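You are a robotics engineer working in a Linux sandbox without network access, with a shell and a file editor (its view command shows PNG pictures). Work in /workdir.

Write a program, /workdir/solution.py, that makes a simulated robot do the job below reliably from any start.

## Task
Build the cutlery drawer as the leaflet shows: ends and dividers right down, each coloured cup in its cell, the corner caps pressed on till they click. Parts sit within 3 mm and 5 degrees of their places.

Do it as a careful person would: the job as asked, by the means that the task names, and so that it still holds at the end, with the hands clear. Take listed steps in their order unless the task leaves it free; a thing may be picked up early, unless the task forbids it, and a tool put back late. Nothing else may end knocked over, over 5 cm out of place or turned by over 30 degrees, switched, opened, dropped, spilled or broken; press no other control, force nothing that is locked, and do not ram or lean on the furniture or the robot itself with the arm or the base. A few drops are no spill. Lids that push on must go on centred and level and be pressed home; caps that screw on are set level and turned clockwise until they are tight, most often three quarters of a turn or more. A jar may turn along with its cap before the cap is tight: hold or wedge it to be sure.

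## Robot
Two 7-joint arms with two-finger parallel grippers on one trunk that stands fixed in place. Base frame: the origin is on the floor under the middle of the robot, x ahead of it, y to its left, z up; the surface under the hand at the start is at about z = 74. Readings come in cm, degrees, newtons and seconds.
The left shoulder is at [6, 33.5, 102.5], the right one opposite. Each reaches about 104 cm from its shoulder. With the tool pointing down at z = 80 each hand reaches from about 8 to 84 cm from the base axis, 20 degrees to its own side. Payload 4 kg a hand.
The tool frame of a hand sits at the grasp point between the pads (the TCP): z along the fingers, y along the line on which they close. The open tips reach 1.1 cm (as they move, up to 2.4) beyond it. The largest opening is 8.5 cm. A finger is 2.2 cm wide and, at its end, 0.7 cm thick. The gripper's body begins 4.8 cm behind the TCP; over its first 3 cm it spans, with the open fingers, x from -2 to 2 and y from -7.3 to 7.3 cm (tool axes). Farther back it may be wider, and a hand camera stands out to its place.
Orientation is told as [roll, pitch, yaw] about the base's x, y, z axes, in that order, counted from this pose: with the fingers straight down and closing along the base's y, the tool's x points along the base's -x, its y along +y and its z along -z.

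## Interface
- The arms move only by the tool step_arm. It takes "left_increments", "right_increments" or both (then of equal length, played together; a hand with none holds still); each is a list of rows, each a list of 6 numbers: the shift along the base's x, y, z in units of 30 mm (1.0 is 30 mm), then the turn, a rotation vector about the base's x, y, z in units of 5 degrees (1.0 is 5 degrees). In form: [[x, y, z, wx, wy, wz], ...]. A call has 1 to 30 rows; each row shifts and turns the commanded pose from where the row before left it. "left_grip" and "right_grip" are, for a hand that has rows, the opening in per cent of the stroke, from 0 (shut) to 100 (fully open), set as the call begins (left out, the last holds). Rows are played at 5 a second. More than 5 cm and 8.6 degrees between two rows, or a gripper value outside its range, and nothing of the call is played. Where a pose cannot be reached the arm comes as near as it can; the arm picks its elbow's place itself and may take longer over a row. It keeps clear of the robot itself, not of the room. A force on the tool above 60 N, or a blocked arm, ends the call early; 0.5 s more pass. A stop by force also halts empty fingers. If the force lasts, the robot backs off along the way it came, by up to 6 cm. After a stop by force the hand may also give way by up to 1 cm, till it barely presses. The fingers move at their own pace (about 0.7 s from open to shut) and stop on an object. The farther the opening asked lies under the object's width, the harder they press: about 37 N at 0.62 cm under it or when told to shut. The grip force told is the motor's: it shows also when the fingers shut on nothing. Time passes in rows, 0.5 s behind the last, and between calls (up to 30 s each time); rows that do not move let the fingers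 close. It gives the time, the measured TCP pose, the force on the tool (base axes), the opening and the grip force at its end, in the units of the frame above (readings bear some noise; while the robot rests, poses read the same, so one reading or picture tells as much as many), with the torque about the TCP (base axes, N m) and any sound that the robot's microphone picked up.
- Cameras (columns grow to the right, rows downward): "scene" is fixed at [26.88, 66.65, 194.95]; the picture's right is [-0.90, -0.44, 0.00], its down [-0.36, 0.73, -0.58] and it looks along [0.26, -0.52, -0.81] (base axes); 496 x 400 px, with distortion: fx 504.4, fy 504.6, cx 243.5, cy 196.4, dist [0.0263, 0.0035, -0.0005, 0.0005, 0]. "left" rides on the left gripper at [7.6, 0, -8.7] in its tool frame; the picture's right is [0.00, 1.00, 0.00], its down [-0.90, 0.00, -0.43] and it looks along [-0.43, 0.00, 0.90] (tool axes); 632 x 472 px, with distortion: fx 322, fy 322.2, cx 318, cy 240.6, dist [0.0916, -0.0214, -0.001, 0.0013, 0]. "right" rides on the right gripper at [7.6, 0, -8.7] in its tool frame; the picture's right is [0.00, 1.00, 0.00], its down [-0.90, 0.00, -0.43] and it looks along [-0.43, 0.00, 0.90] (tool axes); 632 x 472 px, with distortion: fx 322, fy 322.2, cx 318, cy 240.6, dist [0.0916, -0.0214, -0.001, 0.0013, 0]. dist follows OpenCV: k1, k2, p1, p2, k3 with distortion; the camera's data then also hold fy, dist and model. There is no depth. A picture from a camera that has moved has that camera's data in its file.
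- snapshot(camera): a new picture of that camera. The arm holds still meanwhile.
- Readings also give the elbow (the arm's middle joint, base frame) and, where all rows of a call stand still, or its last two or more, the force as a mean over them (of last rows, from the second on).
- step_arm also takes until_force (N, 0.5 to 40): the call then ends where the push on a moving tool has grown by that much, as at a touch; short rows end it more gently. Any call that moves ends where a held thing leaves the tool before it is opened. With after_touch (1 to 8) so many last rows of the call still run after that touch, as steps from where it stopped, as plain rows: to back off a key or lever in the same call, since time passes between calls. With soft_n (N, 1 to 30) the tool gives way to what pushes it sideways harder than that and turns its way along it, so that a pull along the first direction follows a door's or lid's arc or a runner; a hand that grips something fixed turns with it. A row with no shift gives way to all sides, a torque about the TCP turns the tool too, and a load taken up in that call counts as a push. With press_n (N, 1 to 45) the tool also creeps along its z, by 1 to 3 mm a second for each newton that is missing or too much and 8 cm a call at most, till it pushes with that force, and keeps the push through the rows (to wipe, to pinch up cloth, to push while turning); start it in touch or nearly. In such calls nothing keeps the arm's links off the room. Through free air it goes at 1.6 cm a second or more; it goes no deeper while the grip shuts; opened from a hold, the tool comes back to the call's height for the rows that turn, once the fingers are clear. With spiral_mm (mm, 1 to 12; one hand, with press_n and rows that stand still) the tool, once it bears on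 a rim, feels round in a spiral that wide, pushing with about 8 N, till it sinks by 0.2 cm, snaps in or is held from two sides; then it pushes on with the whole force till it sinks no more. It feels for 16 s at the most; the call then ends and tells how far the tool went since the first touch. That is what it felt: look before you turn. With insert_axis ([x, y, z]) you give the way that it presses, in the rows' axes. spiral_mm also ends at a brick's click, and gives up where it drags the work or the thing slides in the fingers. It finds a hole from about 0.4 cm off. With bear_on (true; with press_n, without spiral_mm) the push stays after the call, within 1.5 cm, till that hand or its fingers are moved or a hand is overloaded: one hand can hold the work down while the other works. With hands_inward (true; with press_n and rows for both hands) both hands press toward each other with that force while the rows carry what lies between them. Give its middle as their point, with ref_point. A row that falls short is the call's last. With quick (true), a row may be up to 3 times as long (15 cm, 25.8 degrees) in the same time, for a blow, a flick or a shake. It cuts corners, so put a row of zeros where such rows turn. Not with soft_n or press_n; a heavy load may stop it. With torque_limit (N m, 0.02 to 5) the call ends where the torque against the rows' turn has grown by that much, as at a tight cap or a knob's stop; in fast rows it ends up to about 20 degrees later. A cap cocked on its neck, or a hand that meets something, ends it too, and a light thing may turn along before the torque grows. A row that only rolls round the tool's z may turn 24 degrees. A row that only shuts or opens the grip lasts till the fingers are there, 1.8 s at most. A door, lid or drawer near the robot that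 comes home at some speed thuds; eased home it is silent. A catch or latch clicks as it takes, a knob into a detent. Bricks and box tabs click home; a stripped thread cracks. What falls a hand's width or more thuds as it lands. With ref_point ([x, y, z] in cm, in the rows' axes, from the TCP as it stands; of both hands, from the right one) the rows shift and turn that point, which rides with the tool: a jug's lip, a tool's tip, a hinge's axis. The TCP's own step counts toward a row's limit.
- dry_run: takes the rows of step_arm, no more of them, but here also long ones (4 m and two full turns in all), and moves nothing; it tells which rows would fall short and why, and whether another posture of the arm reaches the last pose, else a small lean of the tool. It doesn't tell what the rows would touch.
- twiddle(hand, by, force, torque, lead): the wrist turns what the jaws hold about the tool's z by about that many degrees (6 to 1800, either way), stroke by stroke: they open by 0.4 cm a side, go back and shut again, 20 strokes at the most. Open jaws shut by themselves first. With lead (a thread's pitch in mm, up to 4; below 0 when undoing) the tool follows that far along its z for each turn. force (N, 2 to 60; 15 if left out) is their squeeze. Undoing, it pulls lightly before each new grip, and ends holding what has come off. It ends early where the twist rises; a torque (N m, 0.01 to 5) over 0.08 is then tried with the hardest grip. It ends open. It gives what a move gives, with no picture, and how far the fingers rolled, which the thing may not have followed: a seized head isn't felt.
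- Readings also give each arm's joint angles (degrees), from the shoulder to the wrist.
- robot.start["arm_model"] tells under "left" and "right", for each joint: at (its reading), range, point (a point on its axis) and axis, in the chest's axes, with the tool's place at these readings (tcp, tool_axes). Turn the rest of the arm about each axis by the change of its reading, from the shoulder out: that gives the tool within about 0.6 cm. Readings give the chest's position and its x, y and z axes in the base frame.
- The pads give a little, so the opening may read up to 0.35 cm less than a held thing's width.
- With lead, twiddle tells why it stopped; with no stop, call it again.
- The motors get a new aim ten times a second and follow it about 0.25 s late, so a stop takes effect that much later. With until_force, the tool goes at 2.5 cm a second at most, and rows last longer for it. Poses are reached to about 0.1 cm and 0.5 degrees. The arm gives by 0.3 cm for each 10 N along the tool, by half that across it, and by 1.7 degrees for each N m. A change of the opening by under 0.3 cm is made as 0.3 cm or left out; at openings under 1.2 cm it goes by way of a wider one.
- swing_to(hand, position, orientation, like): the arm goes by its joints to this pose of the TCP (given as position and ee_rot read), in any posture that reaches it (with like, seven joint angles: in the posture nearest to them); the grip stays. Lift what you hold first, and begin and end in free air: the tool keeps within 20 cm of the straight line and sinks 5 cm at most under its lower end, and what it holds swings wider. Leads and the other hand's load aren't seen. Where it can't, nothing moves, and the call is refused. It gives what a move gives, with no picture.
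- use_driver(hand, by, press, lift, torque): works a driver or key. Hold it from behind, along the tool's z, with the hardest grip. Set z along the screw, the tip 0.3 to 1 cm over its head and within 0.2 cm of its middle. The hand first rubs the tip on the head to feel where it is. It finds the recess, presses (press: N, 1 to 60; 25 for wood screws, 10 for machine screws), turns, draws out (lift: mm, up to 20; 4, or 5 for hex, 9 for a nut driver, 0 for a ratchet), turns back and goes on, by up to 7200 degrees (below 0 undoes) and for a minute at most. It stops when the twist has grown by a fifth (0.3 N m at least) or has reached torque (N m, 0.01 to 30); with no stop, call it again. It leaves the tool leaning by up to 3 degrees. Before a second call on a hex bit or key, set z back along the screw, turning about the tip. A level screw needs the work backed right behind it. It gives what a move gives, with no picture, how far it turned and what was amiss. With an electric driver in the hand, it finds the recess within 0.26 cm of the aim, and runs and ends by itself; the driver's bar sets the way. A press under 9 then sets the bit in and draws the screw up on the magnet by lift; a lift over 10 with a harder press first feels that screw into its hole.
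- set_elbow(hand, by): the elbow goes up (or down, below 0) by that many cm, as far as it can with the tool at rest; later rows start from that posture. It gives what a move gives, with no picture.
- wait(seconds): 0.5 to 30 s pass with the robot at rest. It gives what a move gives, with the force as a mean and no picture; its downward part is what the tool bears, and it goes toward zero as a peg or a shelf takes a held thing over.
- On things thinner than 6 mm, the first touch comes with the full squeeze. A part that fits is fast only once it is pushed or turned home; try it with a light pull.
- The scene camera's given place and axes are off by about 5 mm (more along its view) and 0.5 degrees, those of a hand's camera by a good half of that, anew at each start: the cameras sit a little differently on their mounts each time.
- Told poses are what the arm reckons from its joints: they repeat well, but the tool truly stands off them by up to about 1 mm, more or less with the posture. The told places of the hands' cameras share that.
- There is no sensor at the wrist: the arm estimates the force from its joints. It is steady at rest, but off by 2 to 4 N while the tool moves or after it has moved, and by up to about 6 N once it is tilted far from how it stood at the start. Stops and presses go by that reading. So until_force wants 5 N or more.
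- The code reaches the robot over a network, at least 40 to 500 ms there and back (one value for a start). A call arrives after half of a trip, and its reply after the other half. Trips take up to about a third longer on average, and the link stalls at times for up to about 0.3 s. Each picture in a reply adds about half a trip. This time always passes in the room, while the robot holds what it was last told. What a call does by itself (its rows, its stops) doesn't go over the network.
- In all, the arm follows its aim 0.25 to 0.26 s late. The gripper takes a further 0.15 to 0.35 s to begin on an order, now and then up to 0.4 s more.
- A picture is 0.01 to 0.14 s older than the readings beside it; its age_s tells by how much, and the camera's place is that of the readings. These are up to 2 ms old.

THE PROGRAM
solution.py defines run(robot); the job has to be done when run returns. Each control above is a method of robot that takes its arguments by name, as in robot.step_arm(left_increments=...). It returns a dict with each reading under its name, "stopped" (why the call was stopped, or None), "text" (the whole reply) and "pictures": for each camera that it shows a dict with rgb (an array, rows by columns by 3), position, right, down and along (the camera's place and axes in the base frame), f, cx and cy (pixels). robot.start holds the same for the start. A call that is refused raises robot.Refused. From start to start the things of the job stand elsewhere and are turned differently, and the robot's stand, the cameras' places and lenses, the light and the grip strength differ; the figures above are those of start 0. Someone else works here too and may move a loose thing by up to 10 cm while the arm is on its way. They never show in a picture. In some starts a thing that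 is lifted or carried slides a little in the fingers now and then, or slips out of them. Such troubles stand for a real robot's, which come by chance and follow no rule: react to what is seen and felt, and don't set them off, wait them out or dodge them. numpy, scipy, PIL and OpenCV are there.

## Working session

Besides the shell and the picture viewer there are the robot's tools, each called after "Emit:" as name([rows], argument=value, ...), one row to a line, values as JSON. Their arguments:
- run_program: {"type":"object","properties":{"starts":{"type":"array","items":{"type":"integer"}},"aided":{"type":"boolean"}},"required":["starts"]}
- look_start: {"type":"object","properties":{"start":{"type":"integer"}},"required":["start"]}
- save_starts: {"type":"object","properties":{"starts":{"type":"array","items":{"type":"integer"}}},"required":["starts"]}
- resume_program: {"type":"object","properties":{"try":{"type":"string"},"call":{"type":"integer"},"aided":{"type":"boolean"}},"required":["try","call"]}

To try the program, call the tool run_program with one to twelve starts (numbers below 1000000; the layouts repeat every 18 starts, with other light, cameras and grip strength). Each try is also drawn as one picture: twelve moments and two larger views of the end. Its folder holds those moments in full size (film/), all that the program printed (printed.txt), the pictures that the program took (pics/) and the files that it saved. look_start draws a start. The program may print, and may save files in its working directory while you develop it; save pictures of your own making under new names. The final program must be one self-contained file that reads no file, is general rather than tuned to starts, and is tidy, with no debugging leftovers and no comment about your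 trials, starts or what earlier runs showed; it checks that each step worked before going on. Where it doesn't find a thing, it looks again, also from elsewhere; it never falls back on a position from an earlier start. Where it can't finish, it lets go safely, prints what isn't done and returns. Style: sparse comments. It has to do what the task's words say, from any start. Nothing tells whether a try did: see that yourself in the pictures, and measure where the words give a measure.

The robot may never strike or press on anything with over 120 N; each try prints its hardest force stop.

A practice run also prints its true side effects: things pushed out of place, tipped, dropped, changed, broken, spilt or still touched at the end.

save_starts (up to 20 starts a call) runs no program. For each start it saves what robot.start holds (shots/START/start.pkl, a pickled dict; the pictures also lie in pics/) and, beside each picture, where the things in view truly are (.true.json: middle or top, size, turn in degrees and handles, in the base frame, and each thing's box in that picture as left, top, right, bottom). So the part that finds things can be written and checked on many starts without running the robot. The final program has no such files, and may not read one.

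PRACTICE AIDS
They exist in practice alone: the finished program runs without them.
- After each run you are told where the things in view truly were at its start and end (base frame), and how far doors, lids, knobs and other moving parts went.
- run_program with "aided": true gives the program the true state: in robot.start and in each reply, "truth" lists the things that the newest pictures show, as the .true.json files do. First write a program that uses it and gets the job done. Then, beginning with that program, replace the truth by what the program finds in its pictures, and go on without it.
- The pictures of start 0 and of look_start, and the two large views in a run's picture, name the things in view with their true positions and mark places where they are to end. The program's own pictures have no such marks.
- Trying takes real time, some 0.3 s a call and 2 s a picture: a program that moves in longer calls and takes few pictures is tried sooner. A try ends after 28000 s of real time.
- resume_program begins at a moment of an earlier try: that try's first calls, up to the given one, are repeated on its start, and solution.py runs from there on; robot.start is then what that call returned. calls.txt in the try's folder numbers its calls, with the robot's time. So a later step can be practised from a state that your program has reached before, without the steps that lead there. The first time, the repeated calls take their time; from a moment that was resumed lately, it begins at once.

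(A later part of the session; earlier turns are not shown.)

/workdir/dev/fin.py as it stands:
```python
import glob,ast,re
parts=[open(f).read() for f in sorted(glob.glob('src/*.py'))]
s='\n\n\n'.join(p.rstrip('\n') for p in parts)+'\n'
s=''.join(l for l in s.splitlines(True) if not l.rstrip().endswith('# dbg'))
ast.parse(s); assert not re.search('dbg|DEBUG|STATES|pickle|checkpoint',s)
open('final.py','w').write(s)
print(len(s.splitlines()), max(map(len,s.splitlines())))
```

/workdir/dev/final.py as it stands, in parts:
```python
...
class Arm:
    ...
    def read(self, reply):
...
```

```bash
cd /workdir/dev; cat src/d_find.py
```

```text
# ---------------------------------------------------------------- finding things

# log(R/G), log(B/G) and log brightness against the table's: the range of each
PAINTS = {"shell": ((-0.2, -0.1), (0.16, 0.28), (0.0, 1.0)), "leaflet": ((-0.2, -0.08), (0.14, 0.34), (0.45, 1.5)),
          "front": ((-0.32, -0.1), (-0.03, 0.14), (-1.0, 0.7)), "back": ((-0.07, 0.03), (-0.12, 0.1), (-0.6, 0.9)),
          "cross": ((0.09, 0.33), (-0.3, 0.03), (-1.5, 0.1)), "long": ((0.09, 0.33), (-0.3, 0.03), (-1.5, 0.1)),
          "cap": ((-0.24, -0.06), (0.14, 0.4), (-1.5, 0.0)), "red": ((0.38, 1.2), (-0.1, 0.3), (-1.6, 0.3)),
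          "yellow": ((0.0, 0.2), (-1.6, -0.35), (-1.2, 0.5)), "teal": ((-1.4, -0.42), (0.1, 0.35), (-1.6, 0.3))}
HALF_TURN = turn(z=180)
ONE_WAY = ("shell", "front", "back", "long")
ENOUGH = {"shell": 0.42, "cap": 0.62, "long": 0.58, "cross": 0.58, "back": 0.6}
CELL = 0.4
CUPS = ("teal", "yellow", "red")


def likeness(tones, paint):
    low, high = np.array(PAINTS[paint], np.float32).T
    outside = np.maximum(np.maximum(low - tones, tones - high), 0) / np.float32([0.045, 0.06, 0.2])
    return np.exp(-(outside ** 2).sum(-1))


def painted(view, paint, points):
    tones, inside = view.tones(points)
    return likeness(tones - view.camera.table_tone.astype(np.float32), paint), inside


def learn_table(views):
    spots = np.stack(np.meshgrid(np.arange(42, 85, 1.5), np.arange(-50, 45, 1.5), TABLE), -1).reshape(-1, 3)
    for camera in {view.camera for view in views}:
        samples = [view.tones(spots) for view in views if view.camera is camera]
        camera.table_tone = np.median(np.vstack([tones[inside] for tones, inside in samples]), 0)


def resting(thing, roll, support=0.0, rise=0.0):
    """The thing rolled about its length and laid on something that high, one end higher by `rise`."""
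    pitch = np.degrees(np.arcsin(rise / (thing.shape.hi - thing.shape.lo).max()))
    T = turn(x=pitch) @ turn(y=roll) if thing.kind in ("back", "front") else turn(y=pitch) @ turn(x=roll)
    low = apply(T, np.r_[thing.shape.skin, thing.shape.points])[:, 2].min()
    return shift(z=TABLE + support - low) @ T


def tumbles(thing, high):
    """The ways in which a thing may lie after a fall; if `high`, also on top of the shell."""
    rolls = {"front": (0, 90, -58, -127, 20, -20, 55, -90, 180), "cup": (0, 90, 180), "cap": (0, 90, 180)}
    supports = [0, FLOOR] + [1.8] * (high or thing.kind not in ROUND) + [RIM - 0.7] * high
    rests = [resting(thing, roll, support) for roll in rolls.get(thing.kind, range(0, 180, 30)) for support in supports]
    if thing.kind not in ROUND:
        rests += [resting(thing, roll, 0.4, rise) for roll in (0, 90) for rise in (7, -7, 12, -12)]
    return rests


def covers(known, paint, level):
    """The corners of the boxes that hide a level from above, or that could be taken for a thing of that paint."""
    found = []
    for thing in known:
        hollow = thing.kind in ("shell", "front", "long stand", "short stand")
        for box in thing.shape.boxes if hollow else [np.c_[thing.shape.lo, thing.shape.hi]]:
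            corners = apply(thing.T, list(itertools.product(*box)))
            if PAINTS.get(thing.paint) == PAINTS[paint]:
                found.append(corners)
            elif corners[:, 2].max() > level + hollow * 0.6 - 0.3:
                found.append(np.maximum(corners, (-np.inf, -np.inf, level)))
    return np.reshape(found, (-1, 8, 3))


def cast(views, paint, grid, known):
    """The edges and the colour that the views agree on in a level grid, less those of the known things."""
    total, weight = np.zeros(grid.shape, np.float32), np.zeros(grid.shape[:2], np.float32)
    boxes = covers(known, paint, grid[0, 0, 2])
    for view in views:
        free = np.ones(view.clear.shape, np.float32)
        for corners in apply(inv(view.eye), boxes):
            if corners[:, 2].min() > 5:
                cv2.fillConvexPoly(free, cv2.convexHull(np.int32(view.pixels(corners))), 0)
        values, inside = view.sample(np.dstack([view.logs, cv2.erode(free, np.ones((3, 3)))]), grid)
        inside = cv2.erode(inside * values[..., 3], np.ones((3, 3)))
        total[..., :2] += edge_field(values[..., :3].copy(), 0.04) * inside[..., None]
        total[::2, ::2, 2] += painted(view, paint, grid[::2, ::2])[0] * inside[::2, ::2] * 4
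        weight += inside
    return cv2.GaussianBlur(total / (np.maximum(weight, 1.5) + 0.5)[..., None], (0, 0), 1.1)[::2, ::2].copy()


def from_above(thing, rest):
    """The edges, their directions and the coloured spots that show from above."""
    shape, eye = thing.shape, apply(inv(rest), Z * 1000)
    seen = (np.abs(shape.dirs @ rest[2, :3]) < 0.7) & ((shape.normals @ rest[2, :3]).max(1) > 0.4) & (shape.weights > 0.35)
    seen &= ~shape.hides(shape.points, eye, -0.03)
    spots = DABS[thing.kind][~shape.hides(DABS[thing.kind], eye, -0.03)]
    spots = spots[~SOLIDS[thing.kind].hides(spots + rest[2, :3] * 0.05, eye, 0.01)]
    return apply(rest, shape.points[seen]), shape.dirs[seen] @ rest[:3, :3].T, apply(rest, spots)


def proposals(views, thing, rests, known, area, count):
    """The poses, level like one of the rests, whose outline and colour the views agree on best."""
    xs, ys = np.arange(*area[0], CELL / 2), np.arange(*area[1], CELL / 2)
    fields, found = {}, []
    for rest in rests:
        points, dirs, spots = from_above(thing, rest)
        centre = apply(rest, thing.shape.middle) * (1, 1, 0)
        radius = np.linalg.norm((np.r_[points, spots] - centre)[:, :2], axis=1).max()
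        half, top = int(radius / CELL) + 2, round(np.r_[points, spots][:, 2].max() * 4) / 4
        best, best_yaw = np.full((len(ys[::2]), len(xs[::2])), -9.0, np.float32), np.zeros((len(ys[::2]), len(xs[::2])))
        for yaw in np.arange(0, 360 if thing.kind == "front" and tilt_of(rest) else 180, min(45, np.degrees(0.7 / radius))):
            R = rot(Z * yaw)
            twice = 2 * np.arctan2(*(dirs @ R.T)[:, 1::-1].T)
            score = np.zeros_like(best)
            layers = ((points, np.cos(twice)), (points, np.sin(twice)), (spots, np.full(len(spots), 0.4)))
            for layer, (at, values) in enumerate(layers):
                levels = top - np.round((top - at[:, 2]) / 1.5) * 1.5
                cells = np.round((at - centre) @ R.T / CELL + half).astype(int)[:, 1::-1]
                for level in np.unique(levels):
                    if level not in fields:
                        fields[level] = cast(views, thing.paint, np.stack(np.meshgrid(xs, ys, level), -1)[:, :, 0], known)
                    kernel = np.zeros((2 * half + 1,) * 2, np.float32)
                    np.add.at(kernel, tuple(cells[levels == level].T), values[levels == level] / len(at))
                    score += cv2.filter2D(fields[level][..., layer], -1, kernel, borderType=cv2.BORDER_CONSTANT)
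            best_yaw[score > best], best = yaw, np.maximum(score, best)
        peaks = np.argwhere(best == cv2.dilate(best, np.ones((7, 7))))
        found += [(best[i, j], standing(xs[2 * j], ys[2 * i], best_yaw[i, j], 0) @ shift(*-centre) @ rest)
                  for i, j in peaks[np.argsort(-best[tuple(peaks.T)])[:count]]]
    found.sort(key=lambda f: -f[0])
    if DEBUG: print("   peaks", thing.name, np.array([f[0] for f in found[:count]]))  # dbg
    return [T for _, T in found[:count]]


def showing(view, thing, scene):
    """The spots of a thing whose colour a view can check."""
    spots = apply(thing.T, DABS[thing.kind]) if thing.kind in DABS and not thing.riders else np.zeros((0, 3))
    return spots[view.visible(spots, scene, thing)]


def feel_around(views, thing, scene, frame, steps, cell=0.2):
    """Takes that of the steps, in the frame's axes, by which the thing meets the most edges and its colour."""
    motions = np.tile(np.eye(4), (len(steps), 1, 1))
    motions[:, :3, :3], motions[:, :3, 3] = Rotation.from_rotvec(steps[:, 3:], degrees=True).as_matrix(), steps[:, :3]
    motions = frame @ motions @ inv(frame)
    scene = [thing] + [t for t in scene if t is not thing]

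    def spread(points):
        return points @ motions[:, :3, :3].transpose(0, 2, 1) + motions[:, None, :3, 3]

    corners = apply(thing.T, thing.shape.corners)
    score = -0.01 * ((spread(corners) - corners) ** 2).sum(2).mean(1) / cell ** 2
    for view in views:
        points, dirs, weights = outlines(view, thing, scene)
        spots = showing(view, thing, scene)
        if len(points):
            groups = [np.flatnonzero(np.abs(dirs @ thing.T[:3, :3]).argmax(1) == axis) for axis in range(3)]
            some = np.concatenate([group[::len(group) // 45 + 1] for group in groups])
            points, dirs, weights = points[some], dirs[some], weights[some]
            along = view.project(points + 0.01 * dirs)[0] - view.project(points)[0]
            twice = 2 * np.arctan2(along[:, 1], along[:, 0])
            blur = 0.45 * cell * np.median(view.scale(points))
            field, inside = view.sample(cv2.GaussianBlur(view.edges, (0, 0), blur) * np.hypot(blur, 0.7), spread(points))
            score = score + ((field[..., 0] * np.cos(twice) + field[..., 1] * np.sin(twice)) * inside) @ weights
        if len(spots):
            score = score + 0.3 * weights.sum() * painted(view, thing.paint, spread(spots[::len(spots) // 30 + 1]))[0].mean(1)
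    thing.T = motions[score.argmax()] @ thing.T


def steps_within(thing, spans):
    """A grid of shifts and turns."""
    steps = np.repeat((0.2, np.degrees(0.26 / np.linalg.norm(thing.shape.corners[:, :2], axis=1).max())), 3)
    return np.array(list(itertools.product(*(np.arange(-int(s / d), int(s / d) + 1) * d for s, d in zip(spans, steps)))))


def grope(views, thing, scene, cells=(0.8, 0.8, 0.55, 0.4, 0.4, 0.28, 0.2)):
    """Homes in on a thing that may lie anyhow, by ever smaller steps in all six ways."""
    half = (thing.shape.hi - thing.shape.lo) / 2
    spread = np.r_[1, 1, 1, np.degrees(1 / np.sqrt((half ** 2).sum() - half ** 2))]
    random = np.random.default_rng(0)
    for cell in np.array(cells) * min(1, half.max() / 2):
        steps = random.normal(size=(500, 6)) * (random.random((500, 6)) < 0.6) * spread * cell * 1.5
        feel_around(views, thing, scene, thing.T @ pose(thing.shape.middle), steps, max(cell, 0.15))
    with thing.loosened(ANYHOW):
        fit(views, [thing], scene, (5, 4, 3, 2), steady=True)


def others(thing, things):
    return [t for t in things if t is not thing and t not in thing.riders]


def slid(views, thing, scene):
    """Tells whether a panel has moved far along its length, which its long edges do not show, and follows it."""
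    axis, before = np.eye(3)[np.argmax(thing.shape.hi - thing.shape.lo)], thing.T
    votes = evidence(views, thing, scene)[0]
    tried = [(votes + 6 + 0.05 * abs(votes), before)]
    for along in (-10, -8, -6, -4, -2, 2, 4, 6, 8, 10):
        thing.T = before @ shift(*axis * along)
        feel_around(views, thing, scene, thing.T, steps_within(thing, (*axis, 0, 0, 0)))
        tried.append((evidence(views, thing, scene)[0], thing.T))
    if DEBUG: print("     ", np.round([t[0] for t in tried]))  # dbg
    _, thing.T = max(tried, key=lambda t: t[0])
    return thing.T is not before


def swung(views, thing, scene, frame):
    """Finds a load that has turned far in the fingers; gives its mark."""
    before, tried = thing.T, []
    for axis, angle in itertools.product((X, Y), range(-72, 73, 12)):
        thing.T = frame @ turn(*axis * angle) @ inv(frame) @ before
        feel_around(views, thing, scene, frame, 2 * steps_within(thing, (0.6, 0, 0.6, *axis * 3)), 0.4)
        tried.append((evidence(views, thing, scene)[1], thing.T))
    for _, thing.T in sorted(tried, key=lambda t: -t[0])[:4]:
        for _ in range(2):
            slid(views, thing, scene)
            grope(views, thing, scene, (0.55, 0.4, 0.28, 0.2))
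        tried.append((evidence(views, thing, scene)[1] * (clearance(apply(frame, [Z * 0]), [thing]) < 1), thing.T))
    mark, thing.T = max(tried[-4:], key=lambda t: t[0])
    return mark


def follow_knocks(views, things, spot):
    """Finds anew the things near a spot where something fell; those that are gone count as lost."""
    for thing in things:
        if thing.kind == "leaflet" or thing.seat is not None or clearance(spot, [thing], 9) >= 9:
            continue
        if sum(len(outline(view, thing, things)[0]) for view in views) < len(thing.shape.points) / 2:
            continue
        (votes, mark), before = evidence(views, thing, things), thing.T
        if thing.kind not in EDGES:
            if track(views, thing, things) < 0.65 and thing.kind == "shell":
                find(views, thing, [shift(z=TABLE)], others(thing, things), before[:2, 3:] + (-20, 20))
        elif mark < 0.75:
            grope(views, thing, things, (0.55, 0.4, 0.28, 0.2))
        better, mark_now = evidence(views, thing, things)
        if better < votes + 10:
            thing.T = before
        thing.lost = bool(thing.kind in EDGES and max(mark, mark_now) < 0.45)


def evidence(views, thing, scene, hue=0.25):
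    """Edge points met less edge points missed, and a mark of up to one in which the colour has a share."""
    scene = [thing] + [t for t in scene if t is not thing]
    met, expected, colours = 0.0, 0.0, []
    for view in views:
        points, dirs, weights = outlines(view, thing, scene)
        if len(points):
            slack = 0.85 + 0.05 * view.scale(points)
            _, offset, strength, _ = edge_terms(view, points, dirs, slack + 1)
            met += (weights * np.clip((strength - 6) / 8, 0, 1) * (np.abs(offset) < slack)).sum()
            expected += weights.sum()
        spots = showing(view, thing, scene)
        colours += list(painted(view, thing.paint, spots)[0]) if len(spots) else []
    return 2 * met - expected, met / (expected + 2) * (1 - hue * max(0, 1 - np.mean(colours or [1.0]) / 0.55))


def borrowed(views, thing, known):
    """The votes that known things nearby would lose by being hidden behind the thing."""
    near = [t for t in known if t.seat is None and clearance(apply(thing.T, thing.shape.skin), [t], 10) < 10]
    return sum(evidence(views, t, known)[0] - evidence(views, t, known + [thing])[0] for t in near)


def put_back(things, poses, views, errors):
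    for thing, T in zip(things, poses):
        thing.T = T
    for view, error in zip(views, errors):
        view.error = error


def best_fit(views, free, scene, steady=False, wide=(3, 2, 2)):
    """Fits narrowly, lest a shadow draw the edges off, and widely; keeps the better and gives its votes."""
    poses, errors, tried = [t.T for t in free], [view.error for view in views], []
    for reaches in ((2, 2, 2), wide):
        put_back(free, poses, views, errors)
        fit(views, free, scene, reaches, steady=steady)
        tried.append((sum(evidence(views, t, scene)[0] for t in free), [t.T for t in free], [view.error for view in views]))
    votes, poses, errors = max(tried, key=lambda t: t[0])
    put_back(free, poses, views, errors)
    return votes


def track(views, thing, scene, frame=None, spans=None, also=(), steady=True):
    """Fits a thing from where it was, from the best poses nearby and from those in `also`; gives its mark."""
    if frame is None:
        size = np.abs(thing.shape.corners - thing.shape.middle).max(0)[:2]
        frame = standing(*apply(thing.T, thing.shape.middle)[:2], yaw_of(thing.T))
        spans = (*np.clip(size / 10, 0.8, 1.6), 0, 0, 0, 0 if thing.kind == "cap" else 35 / size.max())
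    starts = [(thing.T, None), (thing.T, views)] + [(thing.T, views[:1])] * (not steady) + [(T, views) for T in also]
    errors, tried = [view.error for view in views], []
    for T, searched in starts:
        put_back([thing], [T], views, errors)
        if searched:
            feel_around(searched, thing, scene, frame, steps_within(thing, spans))
        votes = best_fit(views, [thing], scene, steady, (4, 3, 2) if steady else (5, 4, 3, 2))
        tried.append((votes - (3 + 0.03 * abs(votes)) * bool(searched), thing.T, [view.error for view in views]))
    _, T, errors = max(tried, key=lambda t: t[0])
    put_back([thing], [T], views, errors)
    return evidence(views, thing, scene)[1]


def flips(thing):
    """The poses in which a thing has much the same outline, turned round and turned over."""
    centre = pose((-2.3, 0, 4.6) if thing.kind == "front" else thing.shape.middle)
    turns = (X * 90, X * -90, Y * 90, Y * -90, X * 180) if thing.kind == "cup" else (Z * 180, X * 180, Y * 180)
    return [thing.T @ centre @ turn(*vec) @ inv(centre) for vec in turns]


def gaping(views, thing, scene):
    """From -1 to 2: whether it is dark where the thing's opening should be."""
    rim, within = (apply(thing.T, points) for points in MOUTHS[thing.kind])
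    outward = (within[0] - apply(thing.T, thing.shape.middle)) @ thing.T[:3, 2] * thing.T[:3, 2]
    seeing = [v for v in views if len(v.visible(within, scene)) > 5
              and (v.eye[:3, 3] - within[0]) @ outward > 0.3 * norm(outward) * norm(v.eye[:3, 3] - within[0])]
    shades = [np.median(v.tones(rim)[0][:, 2]) - np.percentile(v.tones(within)[0][:, 2], 20) for v in seeing]
    if DEBUG: print("      shades", np.array(shades))  # dbg
    return np.clip(np.mean(shades or [0.15]) / 0.15 - 1, -1, 2)


def turned_over(views, thing, scene):
    """Turns a cup or cap end for end if its opening shows at the other end; tells whether it did."""
    poses = thing.T, flips(thing)[-1]
    here, there = [gaping(views, thing, scene) for thing.T in poses]
    thing.T = poses[int(there > here + 0.7)]
    return thing.T is poses[1]


def cap_rests(thing):
    """The ways in which a cap may lie where it is: upright, upside down or on its side."""
    centre = apply(thing.T, thing.shape.middle)
    support = max(0.0, centre[2] - TABLE - 0.85)
    rests = [resting(thing, roll, support * (support > 0.45)) for roll in (0, 180, 90)]
    rests += [turn(z=yaw) @ rests[2] for yaw in range(30, 360, 30)]
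    return [shift(*(centre - apply(T, thing.shape.middle))[:2]) @ T for T in rests]


def bedded(thing, known):
    """The pose flat on the table or the shell's floor that a thing is very near to, if any."""
    R, centre = thing.T[:3, :3], apply(thing.T, thing.shape.middle)
    axis = np.abs(R[2]).argmax()
    level = rot(np.degrees(np.cross(R[:, axis] * np.sign(R[2, axis]), Z)))
    T = pose(centre, level @ R) @ shift(*-thing.shape.middle)
    floored = clearance(np.r_[centre[:2], TABLE + FLOOR / 2][None], [t for t in known if t.kind == "shell"]) < 0
    height = apply(T, thing.shape.skin)[:, 2].min() - TABLE - FLOOR * floored
    return raised(T, -height) if abs(R[2, axis]) > 0.997 and -0.7 < height < 0.35 else None


def find(views, thing, rests, known, area, count=8, fallen=False):
    """Puts the thing where the views show it best; gives its mark, or zero if that is not good enough."""
    tried, enough = [(0.0, 0.0, thing.T)], ENOUGH.get(thing.kind, 0.5)

    def judge(favour=0.0):
        points = apply(thing.T, thing.shape.skin)
        room = min(clearance(points, known, 1), points[:, 2].min() - TABLE)
        votes, mark = evidence(views, thing, known, 1.0)
        mark *= (room < 0.6) * (np.clip((room + 1.1) / 0.7, 0, 1) if fallen else room > -0.25)
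        if fallen and mark > 0.4:
            mark *= np.clip(1.1 - 0.6 * borrowed(views, thing, known) / max(votes, 20), 0, 1)
            if DEBUG: print("        borrowed", round(borrowed(views, thing, known)), round(votes))  # dbg
        favour += 0.15 * gaping(views, thing, known) if fallen and thing.kind in MOUTHS else 0
        tried.append((mark * (1 + favour), mark, thing.T))
        if DEBUG: print("     ", apply(thing.T, thing.shape.middle), np.round([yaw_of(thing.T), tilt_of(thing.T), mark, room, tried[-1][0]], 2))  # dbg
        return mark

    def seeing():
        return sorted(views, key=lambda v: -len(outline(v, thing, known)[0]))[:6]

    starts = proposals(views, thing, rests, known, area, count)
    if fallen and thing.T is not None and thing.T[2, 3] < TABLE + 1.2:
        starts.insert(0, thing.T)
    for thing.T in starts:
        if fallen:
            grope(seeing(), thing, known)
        else:
            track(seeing(), thing, known, also=flips(thing)[:1] * (thing.kind in ONE_WAY))
        if judge() > (0.85 if fallen else enough + 0.1):
            break
    _, mark, thing.T = max(tried, key=lambda t: t[0])
    if fallen and mark:
        best_views = seeing()
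        del tried[1:]
        if thing.kind == "cap":
            for thing.T in cap_rests(thing):
                with thing.loosened((1, 1, 0.1, 0.05, 0.05, 20)):
                    track(best_views, thing, known, pose(apply(thing.T, thing.shape.middle)), (0.4, 0.4, 0, 0, 0, 15))
                judge()
        else:
            for thing.T, cells in itertools.product([thing.T] + flips(thing), ((), (0.55, 0.4, 0.28, 0.2))):
                grope(best_views, thing, known, cells)
                if judge() > 0.4 and (flat := bedded(thing, known)) is not None:
                    thing.T = flat
                    best_fit(best_views, [thing], known, True)
                    judge(0.1)
        _, mark, thing.T = max(tried, key=lambda t: t[0])
    thing.score = mark  # dbg
    thing.lost = bool(mark < enough)
    return mark * (not thing.lost)


def find_stand(views, stand, dividers, known):
    """A stand has its two slots under its dividers."""
    poses = [standing(*apply(d.T, Y * side)[:2], yaw_of(d.T)) for d in dividers for side in (2.25, -2.25)]
    votes = [evidence(views, stand, known)[0] + 200 * sum(norm(T[:3, 3] - stand.T[:3, 3]) < 1.5 for T in poses)
             for stand.T in poses]
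    stand.T = poses[int(np.argmax(votes))]


def find_leaflet(views, leaflet, shell):
    """Lays the sheet's outline round the white that leans behind the shell."""
    whites = []
    for view in views:
        white = likeness(view.logs @ TO_TONES - view.camera.table_tone.astype(np.float32), "leaflet")
        white = (cv2.morphologyEx(white, cv2.MORPH_CLOSE, np.ones((5, 5))) - 0.4) * (view.clear > 9)
        hull = cv2.convexHull(view.project(apply(shell.T, shell.shape.corners))[0].astype(np.int32))
        whites.append(cv2.resize(cv2.fillConvexPoly(white, hull, 0), None, fx=0.5, fy=0.5, interpolation=cv2.INTER_AREA))
    corners = leaflet.shape.corners[[0, 4, 5, 1, 0]]
    border = np.vstack([np.linspace(a, b, 20) for a, b in zip(corners, corners[1:])])

    def cost(p):
        leaflet.T, total = standing(*p, TABLE + 0.7) @ turn(x=-29.5), (p[2] + 90) ** 2
        for view, white in zip(views, whites):
            local = apply(inv(view.eye), apply(leaflet.T, border))
            local[:, 2] = np.maximum(local[:, 2], np.abs(local[:, :2]).max(1) / 1.5)
            polygon = np.round(view.pixels(local) * 8).astype(np.int32)
            total -= (cv2.fillPoly(np.zeros(white.shape, np.uint8), [polygon], 255, cv2.LINE_AA, 4) * white).sum() / 255
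        return total

    best = np.r_[shell.T[:2, 3] + (18, 0), -90]
    for size in (1, 0.5, 0.25):
        simplex = np.r_[[best], best + np.diag([4, 5, 6]) * size]
        best = minimize(cost, best, method="Nelder-Mead", options=dict(initial_simplex=simplex, xatol=0.05, fatol=2)).x
    cost(best)
    with leaflet.loosened((1, 1, 0.2, 1, 0.2, 3), leaflet.T[:3, :3]):
        track(views, leaflet, [shell], standing(*best), (0.6, 3, 0, 0, 0, 7))


def read_plan(views, leaflet, scene):
    """The cups' colours in the leaflet's view from above, from its top cell down; none unless they show clearly."""
    middles = np.array([(15 + x, 0, 4.55 + z) for x, z in itertools.product(np.arange(-3, 3.1, 0.2), repeat=2)])
    votes = dict.fromkeys(itertools.permutations(CUPS), 0.0)
    for view in views:
        cells = [apply(leaflet.T, middles + Z * up) for up in (1.65, 0, -1.65)]
        clear = functools.reduce(np.intersect1d, [view.visible(cell, scene, leaflet) for cell in cells])
        for order in votes if len(clear) else ():
            votes[order] += np.min([painted(view, paint, cell[clear])[0] for paint, cell in zip(order, cells)], 0).sum()
    second, best = sorted(votes, key=votes.get)[-2:]
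    dbg("plan", best, votes[best], votes[second])  # dbg
    return best if votes[best] > 3 * votes[second] + 3 else None
```

```bash
cd /workdir/dev; python3 fin.py; cp ../solution.py keep_solution_065.py; python3 - <<'E'
import ast,re,collections
s=open('final.py').read(); t=ast.parse(s)
names=collections.Counter(re.findall(r'[A-Za-z_]\w*',s))
for n in ast.walk(t):
    if isinstance(n,(ast.FunctionDef,ast.ClassDef)) and names[n.name]<2: print('unused def',n.name)
    if isinstance(n,ast.Name) and isinstance(n.ctx,ast.Store) and names[n.id]<2: print('unused name',n.id,n.lineno)
    if isinstance(n,ast.Attribute) and isinstance(n.ctx,ast.Store) and names[n.attr]<2: print('unused attr',n.attr,n.lineno)
    if isinstance(n,ast.arg) and names[n.arg]<2: print('unused arg',n.arg,n.lineno)
for w in ('open(','truth','import os','time.','print(','.score','.clock','ranked'):
    print(w,[i+1 for i,l in enumerate(s.split('\n')) if w in l])
print([l.strip() for l in s.split('\n') if '#' in l])
E
python3 -m pyflakes final.py 2>&1 | head; cp final.py ../solution.py; cd ..; python3 -c "import solution"
```

```text
2235 129
open( []
truth []
import os []
time. []
print( [2184, 2231, 2235]
.score []
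.clock []
ranked []
['# ---------------------------------------------------------------- shapes (cm; z up from the foot)', "# points on the rim of a thing's opening, and points within it", '# ---------------------------------------------------------------- edge fitting', '# ---------------------------------------------------------------- finding things', "# log(R/G), log(B/G) and log brightness against the table's: the range of each", '# ---------------------------------------------------------------- the arms', '# extra height, a bow toward the robot, and whether the tool stands upright on the way', "# a panel stays level, and does not turn in the fingers, if the tool's lean goes round with it", '# ---------------------------------------------------------------- planning', '# an edge to grip: a point on it, the way out, the line on which the fingers close, and what is tried there', '# the first edge of each part is the one by which it is set in', '# parts that can be gripped from all round: the width, and how far the fingertips go past the middle', '# ---------------------------------------------------------------- the job', "# target, heading, elevation and distance of the left hand's views; the right hand's are their mirror images", '# sideways tries when a part catches on its way in', '# between its walls a part cannot be beside its place, whatever the little that shows of the shell says', '# the chamfers have shown the way', '# drawn out slowly and well clear, lest the shell come along', "# a tip's edge tilts the cap unless the arm's slanting push is aimed through the pin"]
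python3.13: No module named pyflakes
```

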